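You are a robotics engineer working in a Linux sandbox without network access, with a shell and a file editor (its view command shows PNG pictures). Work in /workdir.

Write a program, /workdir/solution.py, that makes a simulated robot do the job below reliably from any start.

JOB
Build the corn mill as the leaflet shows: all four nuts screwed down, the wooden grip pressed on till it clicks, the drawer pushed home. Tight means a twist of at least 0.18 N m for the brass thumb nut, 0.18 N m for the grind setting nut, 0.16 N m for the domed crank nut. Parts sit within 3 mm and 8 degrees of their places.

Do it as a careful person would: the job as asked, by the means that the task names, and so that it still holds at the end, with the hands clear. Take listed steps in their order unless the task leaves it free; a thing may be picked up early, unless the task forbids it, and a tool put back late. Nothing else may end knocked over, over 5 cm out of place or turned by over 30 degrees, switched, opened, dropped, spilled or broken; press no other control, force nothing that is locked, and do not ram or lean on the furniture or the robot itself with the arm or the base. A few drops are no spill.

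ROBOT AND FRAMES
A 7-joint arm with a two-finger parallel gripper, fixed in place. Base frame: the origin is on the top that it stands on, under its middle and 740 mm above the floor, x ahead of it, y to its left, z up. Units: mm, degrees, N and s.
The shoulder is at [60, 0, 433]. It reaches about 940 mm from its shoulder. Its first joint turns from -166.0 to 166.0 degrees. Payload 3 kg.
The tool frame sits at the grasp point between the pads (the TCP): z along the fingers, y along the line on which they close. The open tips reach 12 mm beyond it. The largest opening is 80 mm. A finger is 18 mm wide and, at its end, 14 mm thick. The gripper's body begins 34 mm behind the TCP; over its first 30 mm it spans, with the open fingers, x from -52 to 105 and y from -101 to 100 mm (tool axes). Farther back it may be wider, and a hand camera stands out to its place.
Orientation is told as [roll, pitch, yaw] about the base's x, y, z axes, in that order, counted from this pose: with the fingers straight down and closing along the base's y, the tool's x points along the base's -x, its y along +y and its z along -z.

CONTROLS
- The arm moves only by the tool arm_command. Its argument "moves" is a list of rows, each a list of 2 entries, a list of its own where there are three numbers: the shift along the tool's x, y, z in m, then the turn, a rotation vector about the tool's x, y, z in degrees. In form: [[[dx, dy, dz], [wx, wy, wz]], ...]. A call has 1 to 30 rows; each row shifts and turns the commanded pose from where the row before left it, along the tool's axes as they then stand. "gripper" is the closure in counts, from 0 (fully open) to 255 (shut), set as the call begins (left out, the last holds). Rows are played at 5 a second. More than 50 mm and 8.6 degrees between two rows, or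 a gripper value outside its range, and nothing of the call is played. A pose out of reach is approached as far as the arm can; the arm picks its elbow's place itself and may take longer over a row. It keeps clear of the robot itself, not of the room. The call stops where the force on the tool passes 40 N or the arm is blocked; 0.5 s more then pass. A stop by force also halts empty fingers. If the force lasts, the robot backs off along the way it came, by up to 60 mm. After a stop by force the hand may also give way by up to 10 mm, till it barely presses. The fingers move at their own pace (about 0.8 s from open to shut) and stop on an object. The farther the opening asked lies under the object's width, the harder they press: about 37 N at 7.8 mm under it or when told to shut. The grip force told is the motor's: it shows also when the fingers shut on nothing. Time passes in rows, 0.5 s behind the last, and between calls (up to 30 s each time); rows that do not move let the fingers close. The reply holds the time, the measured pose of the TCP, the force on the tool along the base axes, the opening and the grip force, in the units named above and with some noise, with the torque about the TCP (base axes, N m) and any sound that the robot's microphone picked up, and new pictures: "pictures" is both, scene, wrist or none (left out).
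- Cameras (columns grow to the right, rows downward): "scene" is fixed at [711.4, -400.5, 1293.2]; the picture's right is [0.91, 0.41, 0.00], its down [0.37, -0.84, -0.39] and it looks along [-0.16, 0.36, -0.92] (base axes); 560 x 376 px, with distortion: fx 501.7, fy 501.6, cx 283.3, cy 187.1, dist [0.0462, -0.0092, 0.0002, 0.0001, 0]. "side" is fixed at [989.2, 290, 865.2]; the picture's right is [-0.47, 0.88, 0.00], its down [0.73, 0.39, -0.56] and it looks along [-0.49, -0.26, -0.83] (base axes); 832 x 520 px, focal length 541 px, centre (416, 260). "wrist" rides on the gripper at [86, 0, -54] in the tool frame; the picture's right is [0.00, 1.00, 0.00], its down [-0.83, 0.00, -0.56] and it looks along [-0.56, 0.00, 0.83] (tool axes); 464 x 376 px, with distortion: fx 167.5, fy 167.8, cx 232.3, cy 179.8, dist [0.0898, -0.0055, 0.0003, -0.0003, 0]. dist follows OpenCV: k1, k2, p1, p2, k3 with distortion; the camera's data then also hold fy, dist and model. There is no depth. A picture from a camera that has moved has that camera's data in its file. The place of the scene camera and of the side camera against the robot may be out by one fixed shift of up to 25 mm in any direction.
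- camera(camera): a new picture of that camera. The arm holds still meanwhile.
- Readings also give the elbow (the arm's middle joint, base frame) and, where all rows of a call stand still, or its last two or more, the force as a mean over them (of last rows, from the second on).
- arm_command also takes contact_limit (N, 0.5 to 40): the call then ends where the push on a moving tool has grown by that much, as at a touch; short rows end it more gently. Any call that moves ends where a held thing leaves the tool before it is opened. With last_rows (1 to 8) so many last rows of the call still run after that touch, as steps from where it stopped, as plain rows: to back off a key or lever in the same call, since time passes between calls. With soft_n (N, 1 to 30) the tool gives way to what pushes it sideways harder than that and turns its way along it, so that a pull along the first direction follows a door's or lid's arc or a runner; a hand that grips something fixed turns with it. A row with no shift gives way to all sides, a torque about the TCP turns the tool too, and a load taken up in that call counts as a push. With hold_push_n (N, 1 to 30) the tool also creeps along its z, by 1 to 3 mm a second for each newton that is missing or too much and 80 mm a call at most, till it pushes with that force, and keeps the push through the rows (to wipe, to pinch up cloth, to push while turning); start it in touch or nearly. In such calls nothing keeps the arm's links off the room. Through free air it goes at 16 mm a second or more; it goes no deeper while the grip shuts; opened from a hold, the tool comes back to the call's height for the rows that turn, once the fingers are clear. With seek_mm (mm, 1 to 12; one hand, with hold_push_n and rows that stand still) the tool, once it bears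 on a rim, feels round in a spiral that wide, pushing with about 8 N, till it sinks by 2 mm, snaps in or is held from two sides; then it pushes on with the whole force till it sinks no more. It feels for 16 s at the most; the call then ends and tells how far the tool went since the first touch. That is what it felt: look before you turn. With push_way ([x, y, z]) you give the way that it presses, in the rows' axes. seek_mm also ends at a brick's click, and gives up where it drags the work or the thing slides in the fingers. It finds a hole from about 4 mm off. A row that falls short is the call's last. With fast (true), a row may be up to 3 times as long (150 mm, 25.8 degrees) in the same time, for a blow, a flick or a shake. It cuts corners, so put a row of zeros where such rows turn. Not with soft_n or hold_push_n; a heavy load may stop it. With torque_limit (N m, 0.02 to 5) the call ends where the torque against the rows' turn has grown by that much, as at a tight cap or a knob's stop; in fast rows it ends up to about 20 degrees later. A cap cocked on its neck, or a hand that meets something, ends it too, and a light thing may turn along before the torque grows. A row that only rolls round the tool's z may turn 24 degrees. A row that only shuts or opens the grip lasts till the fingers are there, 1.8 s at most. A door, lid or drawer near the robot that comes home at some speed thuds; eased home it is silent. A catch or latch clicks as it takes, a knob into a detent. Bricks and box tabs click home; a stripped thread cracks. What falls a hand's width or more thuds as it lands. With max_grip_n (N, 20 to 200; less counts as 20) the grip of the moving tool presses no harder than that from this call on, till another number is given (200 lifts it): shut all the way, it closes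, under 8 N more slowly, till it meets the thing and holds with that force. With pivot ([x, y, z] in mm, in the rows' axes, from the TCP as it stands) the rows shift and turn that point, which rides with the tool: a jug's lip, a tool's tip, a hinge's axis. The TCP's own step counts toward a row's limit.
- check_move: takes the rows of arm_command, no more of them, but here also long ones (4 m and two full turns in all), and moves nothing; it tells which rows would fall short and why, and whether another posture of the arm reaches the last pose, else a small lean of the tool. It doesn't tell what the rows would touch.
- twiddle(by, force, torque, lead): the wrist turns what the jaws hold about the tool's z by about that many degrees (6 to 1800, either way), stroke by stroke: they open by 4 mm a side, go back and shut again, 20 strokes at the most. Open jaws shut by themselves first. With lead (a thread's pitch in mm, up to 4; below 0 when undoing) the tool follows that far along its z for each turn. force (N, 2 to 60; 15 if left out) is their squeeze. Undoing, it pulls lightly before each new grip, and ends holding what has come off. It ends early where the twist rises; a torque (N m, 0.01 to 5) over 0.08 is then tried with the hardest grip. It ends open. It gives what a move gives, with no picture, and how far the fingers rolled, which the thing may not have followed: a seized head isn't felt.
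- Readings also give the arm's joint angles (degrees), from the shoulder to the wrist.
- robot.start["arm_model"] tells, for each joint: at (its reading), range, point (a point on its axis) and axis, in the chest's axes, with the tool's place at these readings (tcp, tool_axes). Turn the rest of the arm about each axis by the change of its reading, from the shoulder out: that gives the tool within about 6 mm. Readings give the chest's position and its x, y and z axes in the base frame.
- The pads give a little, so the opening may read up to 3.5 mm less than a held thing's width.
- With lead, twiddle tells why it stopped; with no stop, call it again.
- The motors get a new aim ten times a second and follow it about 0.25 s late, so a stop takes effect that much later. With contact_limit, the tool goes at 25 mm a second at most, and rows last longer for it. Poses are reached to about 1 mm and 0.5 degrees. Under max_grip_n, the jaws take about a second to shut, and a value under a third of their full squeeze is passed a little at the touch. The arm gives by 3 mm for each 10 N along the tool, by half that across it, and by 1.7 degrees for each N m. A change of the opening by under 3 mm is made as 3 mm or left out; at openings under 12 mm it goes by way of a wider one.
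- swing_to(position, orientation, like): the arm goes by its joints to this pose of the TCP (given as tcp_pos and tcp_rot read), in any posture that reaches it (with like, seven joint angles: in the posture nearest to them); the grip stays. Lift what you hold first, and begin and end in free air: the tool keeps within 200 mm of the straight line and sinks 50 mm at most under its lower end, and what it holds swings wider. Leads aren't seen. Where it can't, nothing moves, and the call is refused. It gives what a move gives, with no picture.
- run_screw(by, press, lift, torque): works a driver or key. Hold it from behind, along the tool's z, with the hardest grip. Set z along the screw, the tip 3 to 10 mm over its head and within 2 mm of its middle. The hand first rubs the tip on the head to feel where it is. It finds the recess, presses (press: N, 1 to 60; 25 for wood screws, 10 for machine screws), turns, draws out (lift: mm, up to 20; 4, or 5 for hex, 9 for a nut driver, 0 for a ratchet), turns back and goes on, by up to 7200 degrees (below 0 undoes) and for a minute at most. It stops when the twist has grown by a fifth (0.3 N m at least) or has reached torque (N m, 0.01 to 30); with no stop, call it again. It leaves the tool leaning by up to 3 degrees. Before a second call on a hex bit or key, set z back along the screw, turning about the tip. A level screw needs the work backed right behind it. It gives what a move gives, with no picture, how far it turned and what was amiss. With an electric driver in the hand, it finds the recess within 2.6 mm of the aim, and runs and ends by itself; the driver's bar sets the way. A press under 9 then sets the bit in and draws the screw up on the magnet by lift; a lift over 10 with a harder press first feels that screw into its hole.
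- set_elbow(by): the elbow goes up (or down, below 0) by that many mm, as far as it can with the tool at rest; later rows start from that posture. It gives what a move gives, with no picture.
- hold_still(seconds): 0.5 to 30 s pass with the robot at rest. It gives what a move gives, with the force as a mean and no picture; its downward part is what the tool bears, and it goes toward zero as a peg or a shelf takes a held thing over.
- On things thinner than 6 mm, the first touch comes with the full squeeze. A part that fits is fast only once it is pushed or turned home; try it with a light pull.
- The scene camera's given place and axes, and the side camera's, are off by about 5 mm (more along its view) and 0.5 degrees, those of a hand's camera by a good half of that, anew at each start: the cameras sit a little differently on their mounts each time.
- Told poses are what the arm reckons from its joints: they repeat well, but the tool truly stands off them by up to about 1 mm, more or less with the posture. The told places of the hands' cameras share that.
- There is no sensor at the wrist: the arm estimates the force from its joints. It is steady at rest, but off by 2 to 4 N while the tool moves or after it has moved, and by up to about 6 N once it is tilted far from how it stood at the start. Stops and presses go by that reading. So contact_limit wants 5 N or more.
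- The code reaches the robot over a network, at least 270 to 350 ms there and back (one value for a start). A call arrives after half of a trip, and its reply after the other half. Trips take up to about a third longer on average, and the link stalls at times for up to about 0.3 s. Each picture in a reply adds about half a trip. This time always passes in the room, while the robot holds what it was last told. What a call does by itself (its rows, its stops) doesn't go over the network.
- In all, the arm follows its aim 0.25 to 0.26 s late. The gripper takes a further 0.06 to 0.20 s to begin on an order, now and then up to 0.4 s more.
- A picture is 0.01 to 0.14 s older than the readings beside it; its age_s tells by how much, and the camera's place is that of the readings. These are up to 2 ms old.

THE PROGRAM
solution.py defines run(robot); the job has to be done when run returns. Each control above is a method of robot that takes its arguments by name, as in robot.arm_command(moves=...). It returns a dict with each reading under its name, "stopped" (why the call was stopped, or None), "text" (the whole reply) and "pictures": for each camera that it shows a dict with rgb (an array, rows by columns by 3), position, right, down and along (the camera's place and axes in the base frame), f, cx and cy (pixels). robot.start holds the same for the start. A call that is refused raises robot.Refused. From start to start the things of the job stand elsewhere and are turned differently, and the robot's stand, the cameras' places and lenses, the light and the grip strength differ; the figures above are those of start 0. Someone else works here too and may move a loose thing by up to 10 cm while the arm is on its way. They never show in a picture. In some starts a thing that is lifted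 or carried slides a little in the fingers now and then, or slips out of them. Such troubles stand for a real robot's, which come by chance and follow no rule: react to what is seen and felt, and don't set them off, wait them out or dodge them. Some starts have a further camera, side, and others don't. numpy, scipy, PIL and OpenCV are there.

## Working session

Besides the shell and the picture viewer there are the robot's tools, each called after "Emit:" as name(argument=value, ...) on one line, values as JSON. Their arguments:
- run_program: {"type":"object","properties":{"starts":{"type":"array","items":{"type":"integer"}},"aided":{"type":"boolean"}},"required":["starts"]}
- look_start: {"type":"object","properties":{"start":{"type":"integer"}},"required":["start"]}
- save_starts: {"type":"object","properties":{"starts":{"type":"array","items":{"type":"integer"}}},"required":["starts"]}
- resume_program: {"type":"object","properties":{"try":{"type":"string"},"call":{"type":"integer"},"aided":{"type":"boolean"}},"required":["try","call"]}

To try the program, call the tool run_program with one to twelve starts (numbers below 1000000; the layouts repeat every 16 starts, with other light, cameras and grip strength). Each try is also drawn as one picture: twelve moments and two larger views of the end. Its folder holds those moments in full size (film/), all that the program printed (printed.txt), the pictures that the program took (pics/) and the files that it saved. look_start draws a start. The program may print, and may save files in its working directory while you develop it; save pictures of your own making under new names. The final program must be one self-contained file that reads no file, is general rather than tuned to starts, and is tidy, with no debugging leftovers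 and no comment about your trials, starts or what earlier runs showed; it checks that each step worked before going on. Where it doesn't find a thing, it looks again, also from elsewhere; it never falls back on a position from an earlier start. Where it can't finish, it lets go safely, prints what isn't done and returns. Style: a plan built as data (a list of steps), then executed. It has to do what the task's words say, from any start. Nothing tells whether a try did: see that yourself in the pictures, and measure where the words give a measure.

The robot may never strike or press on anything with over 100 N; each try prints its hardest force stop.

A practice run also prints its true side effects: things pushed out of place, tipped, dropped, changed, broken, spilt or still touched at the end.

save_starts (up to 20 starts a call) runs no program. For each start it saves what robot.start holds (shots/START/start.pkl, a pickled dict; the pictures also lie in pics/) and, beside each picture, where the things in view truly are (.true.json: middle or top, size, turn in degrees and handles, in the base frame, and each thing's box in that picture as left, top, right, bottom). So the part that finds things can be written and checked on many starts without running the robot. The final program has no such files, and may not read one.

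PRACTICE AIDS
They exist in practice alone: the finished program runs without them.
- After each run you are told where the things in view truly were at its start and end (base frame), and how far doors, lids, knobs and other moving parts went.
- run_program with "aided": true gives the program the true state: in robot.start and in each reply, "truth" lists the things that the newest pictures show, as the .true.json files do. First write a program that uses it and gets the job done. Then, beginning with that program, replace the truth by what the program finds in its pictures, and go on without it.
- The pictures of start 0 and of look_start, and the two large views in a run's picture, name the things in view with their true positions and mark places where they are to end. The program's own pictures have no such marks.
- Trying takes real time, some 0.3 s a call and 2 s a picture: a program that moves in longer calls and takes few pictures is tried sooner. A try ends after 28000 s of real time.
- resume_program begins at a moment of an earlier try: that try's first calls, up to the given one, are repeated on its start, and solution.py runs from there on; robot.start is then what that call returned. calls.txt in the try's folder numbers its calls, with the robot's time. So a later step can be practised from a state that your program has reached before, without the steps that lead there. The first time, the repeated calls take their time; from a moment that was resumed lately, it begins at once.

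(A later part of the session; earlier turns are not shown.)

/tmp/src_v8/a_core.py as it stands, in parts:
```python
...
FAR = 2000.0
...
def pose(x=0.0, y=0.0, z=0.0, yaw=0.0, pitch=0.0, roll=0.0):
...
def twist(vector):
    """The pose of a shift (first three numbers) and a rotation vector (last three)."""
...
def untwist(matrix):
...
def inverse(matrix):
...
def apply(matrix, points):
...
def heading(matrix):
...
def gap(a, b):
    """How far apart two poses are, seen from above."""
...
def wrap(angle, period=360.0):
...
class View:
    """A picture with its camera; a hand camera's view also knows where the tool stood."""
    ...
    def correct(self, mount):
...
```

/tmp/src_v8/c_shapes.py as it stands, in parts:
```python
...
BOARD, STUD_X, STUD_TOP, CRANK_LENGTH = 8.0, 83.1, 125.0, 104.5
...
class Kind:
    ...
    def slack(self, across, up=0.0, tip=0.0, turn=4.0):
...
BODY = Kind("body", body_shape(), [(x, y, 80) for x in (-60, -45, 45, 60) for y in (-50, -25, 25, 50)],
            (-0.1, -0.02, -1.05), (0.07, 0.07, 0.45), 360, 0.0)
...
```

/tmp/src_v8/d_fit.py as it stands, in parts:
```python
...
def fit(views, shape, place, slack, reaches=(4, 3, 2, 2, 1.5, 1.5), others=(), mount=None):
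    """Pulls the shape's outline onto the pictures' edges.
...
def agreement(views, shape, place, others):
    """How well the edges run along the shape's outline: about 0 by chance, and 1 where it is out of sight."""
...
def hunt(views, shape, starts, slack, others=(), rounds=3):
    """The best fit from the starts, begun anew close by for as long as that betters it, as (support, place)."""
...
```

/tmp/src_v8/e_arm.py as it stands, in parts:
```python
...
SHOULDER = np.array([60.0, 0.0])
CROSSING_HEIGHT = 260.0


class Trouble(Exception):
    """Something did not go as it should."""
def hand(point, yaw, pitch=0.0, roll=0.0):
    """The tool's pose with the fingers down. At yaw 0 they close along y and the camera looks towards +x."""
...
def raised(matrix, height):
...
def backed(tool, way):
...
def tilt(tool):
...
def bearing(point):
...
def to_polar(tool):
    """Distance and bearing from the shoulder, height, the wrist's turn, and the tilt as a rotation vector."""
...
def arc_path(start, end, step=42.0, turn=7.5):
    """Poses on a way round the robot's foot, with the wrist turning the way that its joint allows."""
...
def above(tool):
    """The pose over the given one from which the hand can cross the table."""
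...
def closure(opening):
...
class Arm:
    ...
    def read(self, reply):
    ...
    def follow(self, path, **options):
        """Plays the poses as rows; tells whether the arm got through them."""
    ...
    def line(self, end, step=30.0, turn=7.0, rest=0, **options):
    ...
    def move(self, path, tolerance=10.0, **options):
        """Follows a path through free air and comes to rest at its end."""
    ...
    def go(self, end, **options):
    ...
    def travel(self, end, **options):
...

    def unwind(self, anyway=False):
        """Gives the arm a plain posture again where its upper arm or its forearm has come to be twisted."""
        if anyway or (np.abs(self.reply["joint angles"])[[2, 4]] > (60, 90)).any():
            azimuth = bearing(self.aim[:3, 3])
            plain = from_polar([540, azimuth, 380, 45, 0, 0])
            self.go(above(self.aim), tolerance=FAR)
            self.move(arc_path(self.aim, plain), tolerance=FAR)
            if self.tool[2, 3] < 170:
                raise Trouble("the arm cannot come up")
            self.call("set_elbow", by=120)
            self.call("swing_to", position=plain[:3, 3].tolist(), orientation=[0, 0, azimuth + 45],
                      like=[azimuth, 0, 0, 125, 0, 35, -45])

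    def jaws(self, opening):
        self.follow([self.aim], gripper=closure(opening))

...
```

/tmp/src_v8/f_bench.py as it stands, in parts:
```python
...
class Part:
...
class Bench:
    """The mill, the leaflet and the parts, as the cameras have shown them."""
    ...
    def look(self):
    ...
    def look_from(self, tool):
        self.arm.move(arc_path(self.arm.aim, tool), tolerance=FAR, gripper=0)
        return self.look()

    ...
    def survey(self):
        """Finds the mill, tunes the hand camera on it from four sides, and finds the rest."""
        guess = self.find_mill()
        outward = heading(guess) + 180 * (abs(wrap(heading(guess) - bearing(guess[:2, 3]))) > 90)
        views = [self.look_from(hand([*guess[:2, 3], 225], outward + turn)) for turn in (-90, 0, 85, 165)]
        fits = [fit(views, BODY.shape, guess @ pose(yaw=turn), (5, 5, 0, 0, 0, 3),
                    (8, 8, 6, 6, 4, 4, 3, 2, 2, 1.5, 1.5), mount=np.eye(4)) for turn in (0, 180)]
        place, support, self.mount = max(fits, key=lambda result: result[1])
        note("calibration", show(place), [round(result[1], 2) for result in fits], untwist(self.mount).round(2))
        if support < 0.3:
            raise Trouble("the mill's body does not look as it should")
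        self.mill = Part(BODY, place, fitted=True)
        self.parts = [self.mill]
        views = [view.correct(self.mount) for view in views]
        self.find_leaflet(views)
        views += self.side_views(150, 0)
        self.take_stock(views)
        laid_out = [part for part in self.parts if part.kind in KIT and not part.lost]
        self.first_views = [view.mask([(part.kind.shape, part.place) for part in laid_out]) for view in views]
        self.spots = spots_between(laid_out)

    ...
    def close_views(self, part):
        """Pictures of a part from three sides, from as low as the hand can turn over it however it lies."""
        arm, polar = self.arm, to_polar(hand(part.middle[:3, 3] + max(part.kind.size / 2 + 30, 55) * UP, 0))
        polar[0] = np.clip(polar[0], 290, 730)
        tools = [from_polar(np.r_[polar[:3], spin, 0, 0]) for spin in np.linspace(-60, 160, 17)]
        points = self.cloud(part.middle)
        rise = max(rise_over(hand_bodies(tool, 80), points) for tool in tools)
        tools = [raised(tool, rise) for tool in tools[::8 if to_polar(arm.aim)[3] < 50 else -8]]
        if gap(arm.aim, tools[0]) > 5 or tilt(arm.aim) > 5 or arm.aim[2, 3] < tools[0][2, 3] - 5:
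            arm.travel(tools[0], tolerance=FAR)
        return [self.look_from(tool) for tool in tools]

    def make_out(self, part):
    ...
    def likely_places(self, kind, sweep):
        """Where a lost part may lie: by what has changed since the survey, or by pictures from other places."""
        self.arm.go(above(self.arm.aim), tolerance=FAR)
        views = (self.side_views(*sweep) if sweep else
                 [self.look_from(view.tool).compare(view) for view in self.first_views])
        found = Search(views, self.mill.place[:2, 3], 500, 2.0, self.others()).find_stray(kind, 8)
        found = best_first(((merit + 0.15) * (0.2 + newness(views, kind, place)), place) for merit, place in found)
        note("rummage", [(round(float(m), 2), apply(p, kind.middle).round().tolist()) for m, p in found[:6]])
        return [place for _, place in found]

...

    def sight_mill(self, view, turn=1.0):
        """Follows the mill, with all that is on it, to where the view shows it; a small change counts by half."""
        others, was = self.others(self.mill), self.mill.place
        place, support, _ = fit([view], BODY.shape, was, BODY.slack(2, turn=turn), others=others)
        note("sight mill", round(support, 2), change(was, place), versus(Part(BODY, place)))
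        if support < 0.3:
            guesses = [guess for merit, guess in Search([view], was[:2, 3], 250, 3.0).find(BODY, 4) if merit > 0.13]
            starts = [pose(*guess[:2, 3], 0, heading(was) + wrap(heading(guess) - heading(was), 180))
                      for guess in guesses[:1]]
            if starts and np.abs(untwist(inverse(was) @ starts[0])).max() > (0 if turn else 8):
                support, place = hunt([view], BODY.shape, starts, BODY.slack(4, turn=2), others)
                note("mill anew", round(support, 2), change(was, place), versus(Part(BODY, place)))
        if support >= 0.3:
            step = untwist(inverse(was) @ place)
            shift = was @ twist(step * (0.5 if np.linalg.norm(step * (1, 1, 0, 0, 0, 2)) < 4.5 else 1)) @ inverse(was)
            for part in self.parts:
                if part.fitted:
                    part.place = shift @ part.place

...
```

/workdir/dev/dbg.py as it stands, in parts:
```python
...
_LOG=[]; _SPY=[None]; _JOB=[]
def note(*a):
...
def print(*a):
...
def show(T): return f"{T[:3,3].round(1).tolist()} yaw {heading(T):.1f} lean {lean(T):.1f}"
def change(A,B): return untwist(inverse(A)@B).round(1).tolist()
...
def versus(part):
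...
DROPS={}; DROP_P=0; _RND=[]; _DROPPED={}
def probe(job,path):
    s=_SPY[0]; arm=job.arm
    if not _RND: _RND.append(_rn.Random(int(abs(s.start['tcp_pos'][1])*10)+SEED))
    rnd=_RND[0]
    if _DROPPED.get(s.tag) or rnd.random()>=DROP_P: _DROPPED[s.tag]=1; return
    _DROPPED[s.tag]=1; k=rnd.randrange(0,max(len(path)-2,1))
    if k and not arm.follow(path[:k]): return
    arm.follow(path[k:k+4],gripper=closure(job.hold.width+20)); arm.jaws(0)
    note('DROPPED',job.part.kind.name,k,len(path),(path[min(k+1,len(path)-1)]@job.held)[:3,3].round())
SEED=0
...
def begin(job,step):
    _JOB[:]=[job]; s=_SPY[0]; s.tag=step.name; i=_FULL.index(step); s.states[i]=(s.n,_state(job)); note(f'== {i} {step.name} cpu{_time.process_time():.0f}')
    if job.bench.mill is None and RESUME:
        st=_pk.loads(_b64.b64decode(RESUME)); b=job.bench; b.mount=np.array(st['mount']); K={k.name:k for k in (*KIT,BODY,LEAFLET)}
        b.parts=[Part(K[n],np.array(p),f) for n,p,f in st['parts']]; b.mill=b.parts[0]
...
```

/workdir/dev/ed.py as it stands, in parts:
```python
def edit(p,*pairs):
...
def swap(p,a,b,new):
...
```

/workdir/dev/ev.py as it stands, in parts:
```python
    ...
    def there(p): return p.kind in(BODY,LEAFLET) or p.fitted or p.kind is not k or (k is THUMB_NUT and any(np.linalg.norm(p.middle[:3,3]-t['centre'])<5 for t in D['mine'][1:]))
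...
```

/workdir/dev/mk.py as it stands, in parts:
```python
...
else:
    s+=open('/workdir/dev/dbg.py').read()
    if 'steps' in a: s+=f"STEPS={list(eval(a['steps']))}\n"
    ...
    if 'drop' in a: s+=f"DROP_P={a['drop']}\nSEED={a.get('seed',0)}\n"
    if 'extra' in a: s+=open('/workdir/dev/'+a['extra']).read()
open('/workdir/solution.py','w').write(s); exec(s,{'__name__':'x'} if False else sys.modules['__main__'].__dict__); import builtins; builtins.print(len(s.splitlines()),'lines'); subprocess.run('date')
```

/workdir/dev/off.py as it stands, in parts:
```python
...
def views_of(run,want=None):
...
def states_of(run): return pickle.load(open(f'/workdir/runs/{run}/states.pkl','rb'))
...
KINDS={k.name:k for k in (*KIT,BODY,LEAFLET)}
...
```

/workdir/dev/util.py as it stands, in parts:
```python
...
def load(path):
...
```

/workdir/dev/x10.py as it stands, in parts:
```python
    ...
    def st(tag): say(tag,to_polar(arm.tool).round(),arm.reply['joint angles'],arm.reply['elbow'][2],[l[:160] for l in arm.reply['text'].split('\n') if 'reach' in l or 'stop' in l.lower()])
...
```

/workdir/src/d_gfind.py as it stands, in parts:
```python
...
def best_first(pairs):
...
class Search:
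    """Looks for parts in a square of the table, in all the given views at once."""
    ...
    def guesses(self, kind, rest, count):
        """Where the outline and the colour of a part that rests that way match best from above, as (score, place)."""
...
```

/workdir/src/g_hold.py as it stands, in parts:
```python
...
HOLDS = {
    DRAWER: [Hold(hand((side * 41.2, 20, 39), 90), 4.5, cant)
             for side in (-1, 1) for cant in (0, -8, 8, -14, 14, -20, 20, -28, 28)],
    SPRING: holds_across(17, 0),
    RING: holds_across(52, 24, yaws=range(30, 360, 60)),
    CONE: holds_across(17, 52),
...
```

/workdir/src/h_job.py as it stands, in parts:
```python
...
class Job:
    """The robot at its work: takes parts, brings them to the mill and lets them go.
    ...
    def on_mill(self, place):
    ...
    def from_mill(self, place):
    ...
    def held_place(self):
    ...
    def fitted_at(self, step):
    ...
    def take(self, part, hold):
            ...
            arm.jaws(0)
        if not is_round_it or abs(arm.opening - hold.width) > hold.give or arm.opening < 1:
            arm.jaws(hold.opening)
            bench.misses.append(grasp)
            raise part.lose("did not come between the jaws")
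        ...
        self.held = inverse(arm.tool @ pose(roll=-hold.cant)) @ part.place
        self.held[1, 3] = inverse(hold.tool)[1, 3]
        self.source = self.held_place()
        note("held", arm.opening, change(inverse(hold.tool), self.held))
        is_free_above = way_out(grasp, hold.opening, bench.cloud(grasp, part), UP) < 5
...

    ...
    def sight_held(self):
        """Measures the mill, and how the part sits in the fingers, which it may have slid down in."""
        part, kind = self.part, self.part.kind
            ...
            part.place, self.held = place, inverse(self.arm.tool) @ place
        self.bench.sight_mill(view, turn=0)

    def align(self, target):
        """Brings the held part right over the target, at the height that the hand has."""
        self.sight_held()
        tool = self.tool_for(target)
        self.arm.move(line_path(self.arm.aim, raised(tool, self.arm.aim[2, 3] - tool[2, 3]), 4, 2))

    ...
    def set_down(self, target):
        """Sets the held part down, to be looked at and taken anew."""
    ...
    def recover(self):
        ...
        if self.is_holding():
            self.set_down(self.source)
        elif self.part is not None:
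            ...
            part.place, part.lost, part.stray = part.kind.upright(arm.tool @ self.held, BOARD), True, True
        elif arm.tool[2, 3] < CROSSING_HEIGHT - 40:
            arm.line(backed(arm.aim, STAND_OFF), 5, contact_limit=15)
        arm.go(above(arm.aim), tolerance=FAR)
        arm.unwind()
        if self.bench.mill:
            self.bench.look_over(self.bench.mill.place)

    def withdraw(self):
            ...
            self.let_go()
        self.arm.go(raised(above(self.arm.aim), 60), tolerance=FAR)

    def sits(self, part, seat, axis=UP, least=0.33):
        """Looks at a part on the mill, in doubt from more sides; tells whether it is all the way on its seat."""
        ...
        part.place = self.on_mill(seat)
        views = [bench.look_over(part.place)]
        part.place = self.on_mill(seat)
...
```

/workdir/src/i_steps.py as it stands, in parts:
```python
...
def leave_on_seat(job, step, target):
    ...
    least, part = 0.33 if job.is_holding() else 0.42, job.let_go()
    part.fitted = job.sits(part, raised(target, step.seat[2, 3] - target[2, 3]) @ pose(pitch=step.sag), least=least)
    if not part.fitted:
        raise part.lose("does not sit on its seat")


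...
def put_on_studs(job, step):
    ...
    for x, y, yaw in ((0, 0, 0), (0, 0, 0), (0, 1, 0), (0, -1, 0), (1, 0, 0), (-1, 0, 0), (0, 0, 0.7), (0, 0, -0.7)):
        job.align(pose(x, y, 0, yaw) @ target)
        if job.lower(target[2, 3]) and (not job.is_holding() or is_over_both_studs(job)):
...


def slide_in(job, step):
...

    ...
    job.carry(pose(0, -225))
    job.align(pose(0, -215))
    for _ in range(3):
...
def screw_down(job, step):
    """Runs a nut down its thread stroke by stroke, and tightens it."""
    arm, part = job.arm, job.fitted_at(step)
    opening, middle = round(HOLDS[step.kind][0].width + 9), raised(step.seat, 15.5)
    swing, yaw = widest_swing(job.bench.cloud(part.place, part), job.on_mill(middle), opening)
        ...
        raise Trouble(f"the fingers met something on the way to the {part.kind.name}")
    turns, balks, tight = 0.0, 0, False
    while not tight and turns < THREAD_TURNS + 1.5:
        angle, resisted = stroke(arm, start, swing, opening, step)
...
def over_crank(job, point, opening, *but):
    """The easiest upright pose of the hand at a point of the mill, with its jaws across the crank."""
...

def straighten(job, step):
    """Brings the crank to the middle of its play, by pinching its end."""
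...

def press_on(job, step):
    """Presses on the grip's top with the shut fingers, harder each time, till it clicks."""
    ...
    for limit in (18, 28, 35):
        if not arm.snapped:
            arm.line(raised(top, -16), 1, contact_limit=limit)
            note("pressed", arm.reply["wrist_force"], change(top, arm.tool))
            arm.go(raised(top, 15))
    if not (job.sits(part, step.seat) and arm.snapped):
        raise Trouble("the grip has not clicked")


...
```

```bash
cd /workdir && cat dev/ed.py && cat runs/02[023]_*/log.txt | grep -o "heard.*" | sed 's/[0-9.]\+/N/g' | sort | uniq -c | sort -rn | head -8 && cat > /tmp/e1.py <<'E'
exec(open('/workdir/dev/ed.py').read())
edit('/workdir/src/e_arm.py',
('CROSSING_HEIGHT = 260.0\n','CROSSING_HEIGHT = 260.0\nCLEAR_HEIGHT = 220.0  # from where on the empty hand passes over the mill\n'),
('''    def unwind(self, anyway=False):''','''    def come_up(self):
        """Brings the hand up clear of the work; with a joint at its end, the arm gets there bit by bit."""
        for _ in range(8):
            self.go(above(self.aim), tolerance=FAR)
            if self.tool[2, 3] > CLEAR_HEIGHT:
                break

    def unwind(self, anyway=False):'''),
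('''            self.go(above(self.aim), tolerance=FAR)
            self.move(arc_path''','''            self.come_up()
            self.move(arc_path'''),
('''    def jaws(self, opening):''','''    def go_round_to(self, end):
        """Brings the empty hand over the work to a pose, or as near to it as the arm gets."""
        is_there = np.linalg.norm(self.aim[:3, 3] - end[:3, 3]) < 5
        if not is_there:
            if self.tool[2, 3] < CLEAR_HEIGHT:
                self.come_up()
            self.unwind(anyway=self.tool[2, 3] < CLEAR_HEIGHT)
        way = arc_path if is_there or (end[2, 3] > CLEAR_HEIGHT and tilt(self.aim) < 5) else route
        self.move(way(self.aim, end), tolerance=FAR, gripper=0)

    def jaws(self, opening):'''))
edit('/workdir/src/f_bench.py',
('''        self.arm.move(arc_path(self.arm.aim, tool), tolerance=FAR, gripper=0)
''','''        self.arm.go_round_to(tool)
'''),
('''        tools = [raised(tool, rise) for tool in tools[::8 if to_polar(arm.aim)[3] < 50 else -8]]
        if gap(arm.aim, tools[0]) > 5 or tilt(arm.aim) > 5 or arm.aim[2, 3] < tools[0][2, 3] - 5:
            arm.travel(tools[0], tolerance=FAR)
        return [self.look_from(tool) for tool in tools]
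''','''        return [self.look_from(raised(tool, rise)) for tool in tools[::8 if to_polar(arm.aim)[3] < 50 else -8]]
'''),
('''        self.arm.go(above(self.arm.aim), tolerance=FAR)
        views = (self.side''','''        views = (self.side'''),
('''        if support < 0.3:
            raise Trouble("the mill's body does not look as it should")
        self.mill = Part(BODY, place, fitted=True)
        self.parts = [self.mill]
        views = [view.correct(self.mount) for view in views]
''','''        views = [view.correct(self.mount) for view in views]
        note("each", [round(agreement([view], BODY.shape, place, ()), 2) for view in views])
        if support < 0.3 or min(agreement([view], BODY.shape, place, ()) for view in views) < 0.25:
            raise Trouble("the mill's body does not look as it should")
        self.mill = Part(BODY, place, fitted=True)
        self.parts = [self.mill]
'''))
s=open('/workdir/src/f_bench.py').read(); i=s.index('    def sight_mill(')
open('/workdir/src/f_bench.py','w').write(s[:i]+'''    def move_mill(self, place):
        """Notes a new place for the mill and all that is on it."""
        shift = place @ inverse(self.mill.place)
        for part in self.parts:
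            if part.fitted:
                part.place = shift @ part.place

    def sight_mill(self, view, turn=1.0):
        """Measures the mill once more, a small change counting by half; tells whether it is still there."""
        others, was = self.others(self.mill), self.mill.place
        place, support, _ = fit([view], BODY.shape, was, BODY.slack(2, turn=turn), others=others)
        note("sight mill", round(support, 2), round(agreement([view], BODY.shape, place, others), 2), change(was, place), versus(Part(BODY, place)))
        if support >= 0.3:
            step = untwist(inverse(was) @ place)
            self.move_mill(was @ twist(step * (0.5 if np.linalg.norm(step * (1, 1, 0, 0, 0, 2)) < 4.5 else 1)))
        return support + agreement([view], BODY.shape, place, others) > 0.48

    def follow_mill(self):
        """Looks from four sides for where the mill has been moved to."""
        was, fits = self.mill.place, []
        views = [self.look_from(hand([*was[:2, 3], 300], bearing(was[:2, 3]) + spin)) for spin in (-70, 10, 90, 165)]
        for _, guess in [(0, was), *Search(views, was[:2, 3], 250, 3.0).guesses(BODY, np.eye(4), 6)]:
            self.move_mill(pose(*guess[:2, 3], 0, heading(was) + wrap(heading(guess) - heading(was), 180)))
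            fits.append(hunt(views, BODY.shape, [self.mill.place], BODY.slack(4, turn=2), self.others(self.mill), 1))
        support, place = best_first(fits)[0]
        note("mill anew", [round(support, 2) for support, _ in fits], change(was, place), versus(Part(BODY, place)))
        self.move_mill(place if support > 0.25 else was)
        if support <= 0.25:
            raise Trouble("the mill is not to be seen")

    def look_over(self, spot):
        """Looks down at a spot of the mill with the hand empty, and measures the mill anew."""
        for is_last in (False, True):
            point = (self.mill.place @ spot)[:2, 3]
            view = self.look_from(hand([*point, 245], bearing(point) + to_polar(self.arm.aim)[3]) @ pose(x=70))
            if self.sight_mill(view) or is_last:
                return view
            self.follow_mill()
''')
edit('/workdir/src/h_job.py',
('        self.source = self.held_place()\n','        self.source = arm.tool @ self.held\n'),
('self.set_down(self.source)','self.set_down(self.from_mill(self.source))'),
('''        """Measures the mill, and how the part sits in the fingers, which it may have slid down in."""''',
 '''        """Measures how the part sits in the fingers, which it may have slid in; tells whether the mill shows too."""'''),
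('        self.bench.sight_mill(view, turn=0)\n','        return self.bench.sight_mill(view, turn=0)\n'),
('''    def align(self, target):
        """Brings the held part right over the target, at the height that the hand has."""
        self.sight_held()
''','''    def align(self, target, hides_mill=False):
        """Brings the held part right over the target, at the height that the hand has."""
        if not self.sight_held() and not hides_mill:
            raise Trouble("the mill is no longer where it was")
'''),
('''        elif arm.tool[2, 3] < CROSSING_HEIGHT - 40:''','''        elif arm.tool[2, 3] < CLEAR_HEIGHT:'''),
('''        arm.go(above(arm.aim), tolerance=FAR)
        arm.unwind()
        if self.bench.mill:
            self.bench.look_over(self.bench.mill.place)''','''        arm.come_up()
        arm.unwind()
        if self.bench.mill:
            self.bench.look_over(np.eye(4))'''),
('''        self.arm.go(raised(above(self.arm.aim), 60), tolerance=FAR)''','''        self.arm.come_up()
        self.arm.go(raised(self.arm.aim, 60), tolerance=FAR)'''),
('views = [bench.look_over(part.place)]','views = [bench.look_over(seat)]'))
edit('/workdir/src/i_steps.py',
('''    part.fitted = job.sits(part, raised(target, step.seat[2, 3] - target[2, 3]) @ pose(pitch=step.sag), least=least)
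''','''    seat = raised(target, step.seat[2, 3] - target[2, 3]) @ pose(pitch=step.sag)
    part.fitted = job.sits(part, seat, least=least) or job.arm.snapped
'''),
('job.align(pose(x, y, 0, yaw) @ target)','job.align(pose(x, y, 0, yaw) @ target, hides_mill=True)'),
('job.align(pose(0, -215))','job.align(pose(0, -215), hides_mill=True)'),
('''    turns, balks, tight = 0.0, 0, False
''','''    arm.follow([arm.aim], gripper=255, max_grip_n=step.squeeze)
    if abs(arm.opening - width) > 4:
        arm.follow([arm.aim], gripper=closure(opening), max_grip_n=200)
        raise Trouble(f"the {part.kind.name} is not between the jaws")
    turns, balks, tight = 0.0, 0, False
'''),
('''    arm, part = job.arm, job.fitted_at(step)
    opening, middle = round(HOLDS[step.kind][0].width + 9), raised(step.seat, 15.5)''',
'''    arm, part, width = job.arm, job.fitted_at(step), HOLDS[step.kind][0].width
    opening, middle = round(width + 9), raised(step.seat, 15.5)'''))
swap('/workdir/src/i_steps.py','def straighten(','def press_on(','''def pinch(job, part, point):
    """Shuts the jaws across the crank's far end, which brings the crank to the middle of its play."""
    arm, tool = job.arm, job.from_mill(over_crank(job, point, 50, part))
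    arm.travel(backed(job.on_mill(tool), 45), gripper=closure(50))
    if job.bench.sight_mill(job.bench.look()) and arm.line(job.on_mill(tool), 4, contact_limit=8):
        arm.follow([arm.aim] * 4, gripper=255)
        arm.jaws(50)
    arm.go(backed(arm.aim, 45))


def straighten(job, step):
    part = job.fitted_at(step)
    pinch(job, part, apply(step.seat, (CRANK_LENGTH, 0, 14)))
    if not job.sits(part, step.seat):
        raise Trouble("the crank does not point to the back")


''')
edit('/workdir/src/i_steps.py',
('''    if not (job.sits(part, step.seat) and arm.snapped):
        raise Trouble("the grip has not clicked")
''','''    if not arm.snapped:
        raise Trouble("the grip has not clicked")
    if not job.sits(part, step.seat):
        pinch(job, part, apply(step.seat, (0, 0, 26)))
        raise Trouble("the grip is not at its place")
'''))
E
python3 /tmp/e1.py && sed -n '/^def pinch/,/^def press_on/p' src/i_steps.py | tail -12; grep -h -A6 "^swing" runs/022_start200/log.txt | head -16 | cut -c1-200
```

```text
def edit(p,*pairs):
    p='/workdir/'+p; s=open(p).read()
    for a,b in pairs:
        assert s.count(a)==1,(p,a,s.count(a)); s=s.replace(a,b)
    open(p,'w').write(s)
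def swap(p,a,b,new):
    p='/workdir/'+p; s=open(p).read(); i=s.index(a); j=s.index(b,i+1) if b else len(s); open(p,'w').write(s[:i]+new+s[j:])
     23 heard: snap
      9 heard: thud
      1 heard: thud,thud,thud
swing 231 105
#144 arm10 gripper=147 t316 p[496.4,-97.8,154.6] r[0.2,-0.1,52.0] F[1.0,-0.7,0.0] M-0.02 w33.9 g0.0 j7 -84 ez704 N z115 y-175
landed [-0.3,0.5,0.1] [-0.2,-0.1,0.3]
#145 arm8 contact_limit=8 t319 p[496.9,-98.2,124.1] r[-0.2,-0.2,52.3] F[0.6,0.1,1.2] M-0.08 w33.9 g0.1 j7 -88 ez685 N z115 y-175
#146 arm6 gripper=255 torque_limit=0.25 max_grip_n=30.0 t321 p[496.5,-97.7,124.2] r[0.0,-0.2,45.9] F[-0.2,-0.3,1.2] M0.21 w25.5 g29.8 j7 -82 ez685 N z115 y179
     > stopped in row 2: the torque grew by the amount asked; the commanded pose is now the measured one
#147 arm3 gripper=147 max_grip_n=200 t322 p[496.5,-98.0,124.0] r[0.0,-0.2,52.1] F[0.4,-1.0,0.2] M0.01 w34.4 g0.1 j7 -87 ez686 N z115 y179
--
swing 10 65
#221 arm28 gripper=147 t508 p[662.7,-95.0,155.4] r[0.0,-0.1,-168.8] F[1.4,-0.2,0.9] M-0.06 w33.6 g0.1 j7 -197 ez644 N z115 y-143
landed [0.2,-0.1,0.9] [-0.0,-0.1,-0.1]
#222 arm8 contact_limit=8 t510 p[662.5,-94.9,123.6] r[-0.1,-0.1,-168.8] F[0.8,-1.5,0.9] M0.06 w33.6 g0.1 j7 -196 ez626 N z115 y-143
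#223 arm4 gripper=255 torque_limit=0.25 max_grip_n=30.0 t513 p[662.4,-94.0,123.6] r[-0.1,0.1,125.7] F[-0.3,2.1,0.9] M0.05 w25.8 g29.6 j7 -141 ez625 N z115 y151
#224 arm5 gripper=147 max_grip_n=200 t515 p[662.5,-94.5,124.3] r[-0.1,0.3,-168.9] F[-1.0,-0.6,-0.4] M-0.01 w33.9 g0.0 j7 -197 ez626 N z115 y151
#225 arm4 gripper=255 torque_limit=0.25 max_grip_n=30.0 t517 p[662.3,-94.1,123.9] r[-0.2,0.3,125.8] F[1.1,0.8,1.0] M0.05 w25.5 g29.7 j7 -142 ez625 N z115 y86
--Traceback (most recent call last):
  File "/tmp/e1.py", line 2, in <module>
    edit('/workdir/src/e_arm.py',
    ~~~~^^^^^^^^^^^^^^^^^^^^^^^^^
    ('CROSSING_HEIGHT = 260.0\n','CROSSING_HEIGHT = 260.0\nCLEAR_HEIGHT = 220.0  # from where on the empty hand passes over the mill\n'),
    ^^^^^^^^^^^^^^^^^^^^^^^^^^^^^^^^^^^^^^^^^^^^^^^^^^^^^^^^^^^^^^^^^^^^^^^^^^^^^^^^^^^^^^^^^^^^^^^^^^^^^^^^^^^^^^^^^^^^^^^^^^^^^^^^^^^^^
    ...<20 lines>...
    
    
        def jaws(self, opening):'''))
        ^^^^^^^^^^^^^^^^^^^^^^^^^^^^^
  File "<string>", line 2, in edit
FileNotFoundError: [Errno 2] No such file or directory: '/workdir//workdir/src/e_arm.py'
```

```bash
cd /workdir && sed -i "s#edit('/workdir/#edit('#; s#swap('/workdir/#swap('#" /tmp/e1.py && python3 /tmp/e1.py && cat > dev/t42.py <<'E'
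exec(open('/workdir/dev/off.py').read())
import collections
C=pickle.load(open('/workdir/dev/ms.pkl','rb')); rng=np.random.default_rng(0); T=[];F=[]
for c in C:
  if c['step']==1 and c['held']: continue
  for k in range(4):
    b=Bench(None); b.mount=c['state']['mount']; b.parts=[Part(KINDS[n],p,f) for n,p,f in c['state']['parts']]; b.mill=b.parts[0]
    if gap(b.mill.place,c['true'])>4: continue
    v=View(c['pic'],c['tool'],c['opening']).correct(b.mount); good=b.mill.place
    d=rng.uniform(12,100)*np.exp(1j*rng.uniform(0,6.3))
    if k: b.move_mill(good@pose(d.real,d.imag,0,rng.uniform(-15,15)*(k>1)))
    _LOG.clear(); b.sight_mill(v,turn=0 if c['held'] else 1); s=sum(map(float,_LOG[0].split()[2:4])); (F if k else T).append((round(s,2),c['step'],c['held'],*([round(abs(d)),round(gap(good,b.mill.place))] if k else [])))
print(len(T),sorted(T)[:8]); print(len(F),sorted(F)[-22:])
# survey check
for d in sorted(glob.glob('/workdir/runs/022_*')):
    run=d.split('/')[-1]; st=states_of(run)[1][1]; V=[v.correct(st['mount']) for v in views_of(run,lambda i,t:i<14) if abs(v.tool[2,3]-225)<2.5]
    print([round(agreement([v],BODY.shape,st['parts'][0][1],()),2) for v in V],end=' ')
E
cd dev && python3 t42.py
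```

```text
127 [(0.61, 6, True), (0.67, 6, True), (0.68, 6, True), (0.69, 13, True), (0.7, 13, True), (0.73, 13, False), (0.74, 6, True), (0.75, 11, False)]
381 [(0.41, 17, False, 95, 95), (0.41, 18, False, 42, 42), (0.42, 4, True, 15, 15), (0.42, 16, False, 16, 16), (0.42, 17, True, 78, 78), (0.43, 9, False, 23, 23), (0.43, 10, False, 43, 43), (0.43, 12, False, 38, 38), (0.44, 16, False, 28, 28), (0.45, 4, True, 14, 14), (0.46, 17, True, 50, 50), (0.48, 17, False, 17, 17), (0.53, 17, True, 20, 20), (0.56, 7, True, 14, 14), (0.59, 7, True, 26, 26), (0.59, 11, True, 71, 71), (0.59, 17, False, 14, 14), (0.62, 12, False, 94, 94), (0.65, 14, True, 35, 35), (0.67, 5, False, 17, 16), (0.71, 17, True, 25, 25), (0.75, 11, False, 27, 29)]
[0.65, 0.65, 0.65, 0.63] [0.71, 0.71, 0.71, 0.66] [0.64, 0.65, 0.67, 0.63] [0.67, 0.68, 0.67, 0.64] [0.66, 0.6, 0.68, 0.65] [0.65, 0.68, 0.69, 0.69] [0.66, 0.62, 0.7, 0.68] [0.62, 0.61, 0.66, 0.64] [0.64, 0.64, 0.67, 0.64] [0.69, 0.7, 0.72, 0.7] [0.69, 0.67, 0.68, 0.66] [0.67, 0.67, 0.69, 0.67] 
```

```bash
cd /workdir && python3 - <<'E'
exec(open('/workdir/dev/ed.py').read())
edit('src/f_bench.py',('others) > 0.48','others) > 0.5'),('for view in views) < 0.25','for view in views) < 0.35'))
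edit('dev/dbg.py',('''def probe(job,path):
''','''SHIFT=False; _SH={}
def _shift(job,i):
    s=_SPY[0]
    if not _SH:
        r=_rn.Random(int(abs(s.start['tcp_pos'][1])*10)+SEED+77); d=r.uniform(20,70)*np.exp(1j*r.uniform(0,6.3)); _SH.update(i=r.choice([4,6,7,8,9,11,12,13,13,14,15,16,17,17,18]),d=pose(d.real,d.imag*.5,0,r.uniform(-8,8)))
    if SHIFT and _SH['i']==i:
        _SH['i']=-1; note('SHIFTED',i,show(_SH['d'])); job.bench.move_mill(job.bench.mill.place@_SH['d'])
_align=Job.align
def _al(job,*a,**k):
    _shift(job,[x.name for x in _FULL].index(_SPY[0].tag)); return _align(job,*a,**k)
Job.align=_al
def probe(job,path):
'''),('''    if job.bench.mill is None and RESUME:''','''    if step.action in (screw_down,straighten,press_on): _shift(job,i)
    if job.bench.mill is None and RESUME:'''))
edit('dev/mk.py',("    if 'extra' in a","    if 'shift' in a: s+='SHIFT=True\\n'\n    if 'extra' in a"))
E
cat dev/p.sh; python3 dev/mk.py drop=0.13 seed=5 shift && cp -r src /tmp/src_v9
```

```text
#!/bin/bash
for r in /workdir/runs/$1_*; do echo "${r##*start}: $(grep -E '^(PRINT|DROPPED|Traceback)' $r/log.txt | sed -E 's/^PRINT [^:]*: (the )?//; s/\(stopped in row [0-9]+: /(/; s/; the commanded.*//; s/\.0//g' | cut -c1-${2:-62} | uniq -c | sed -E 's/^ *1 //; s/^ +//' | tr '\n' '|')"; done
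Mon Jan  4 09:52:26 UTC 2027
2102 lines
```

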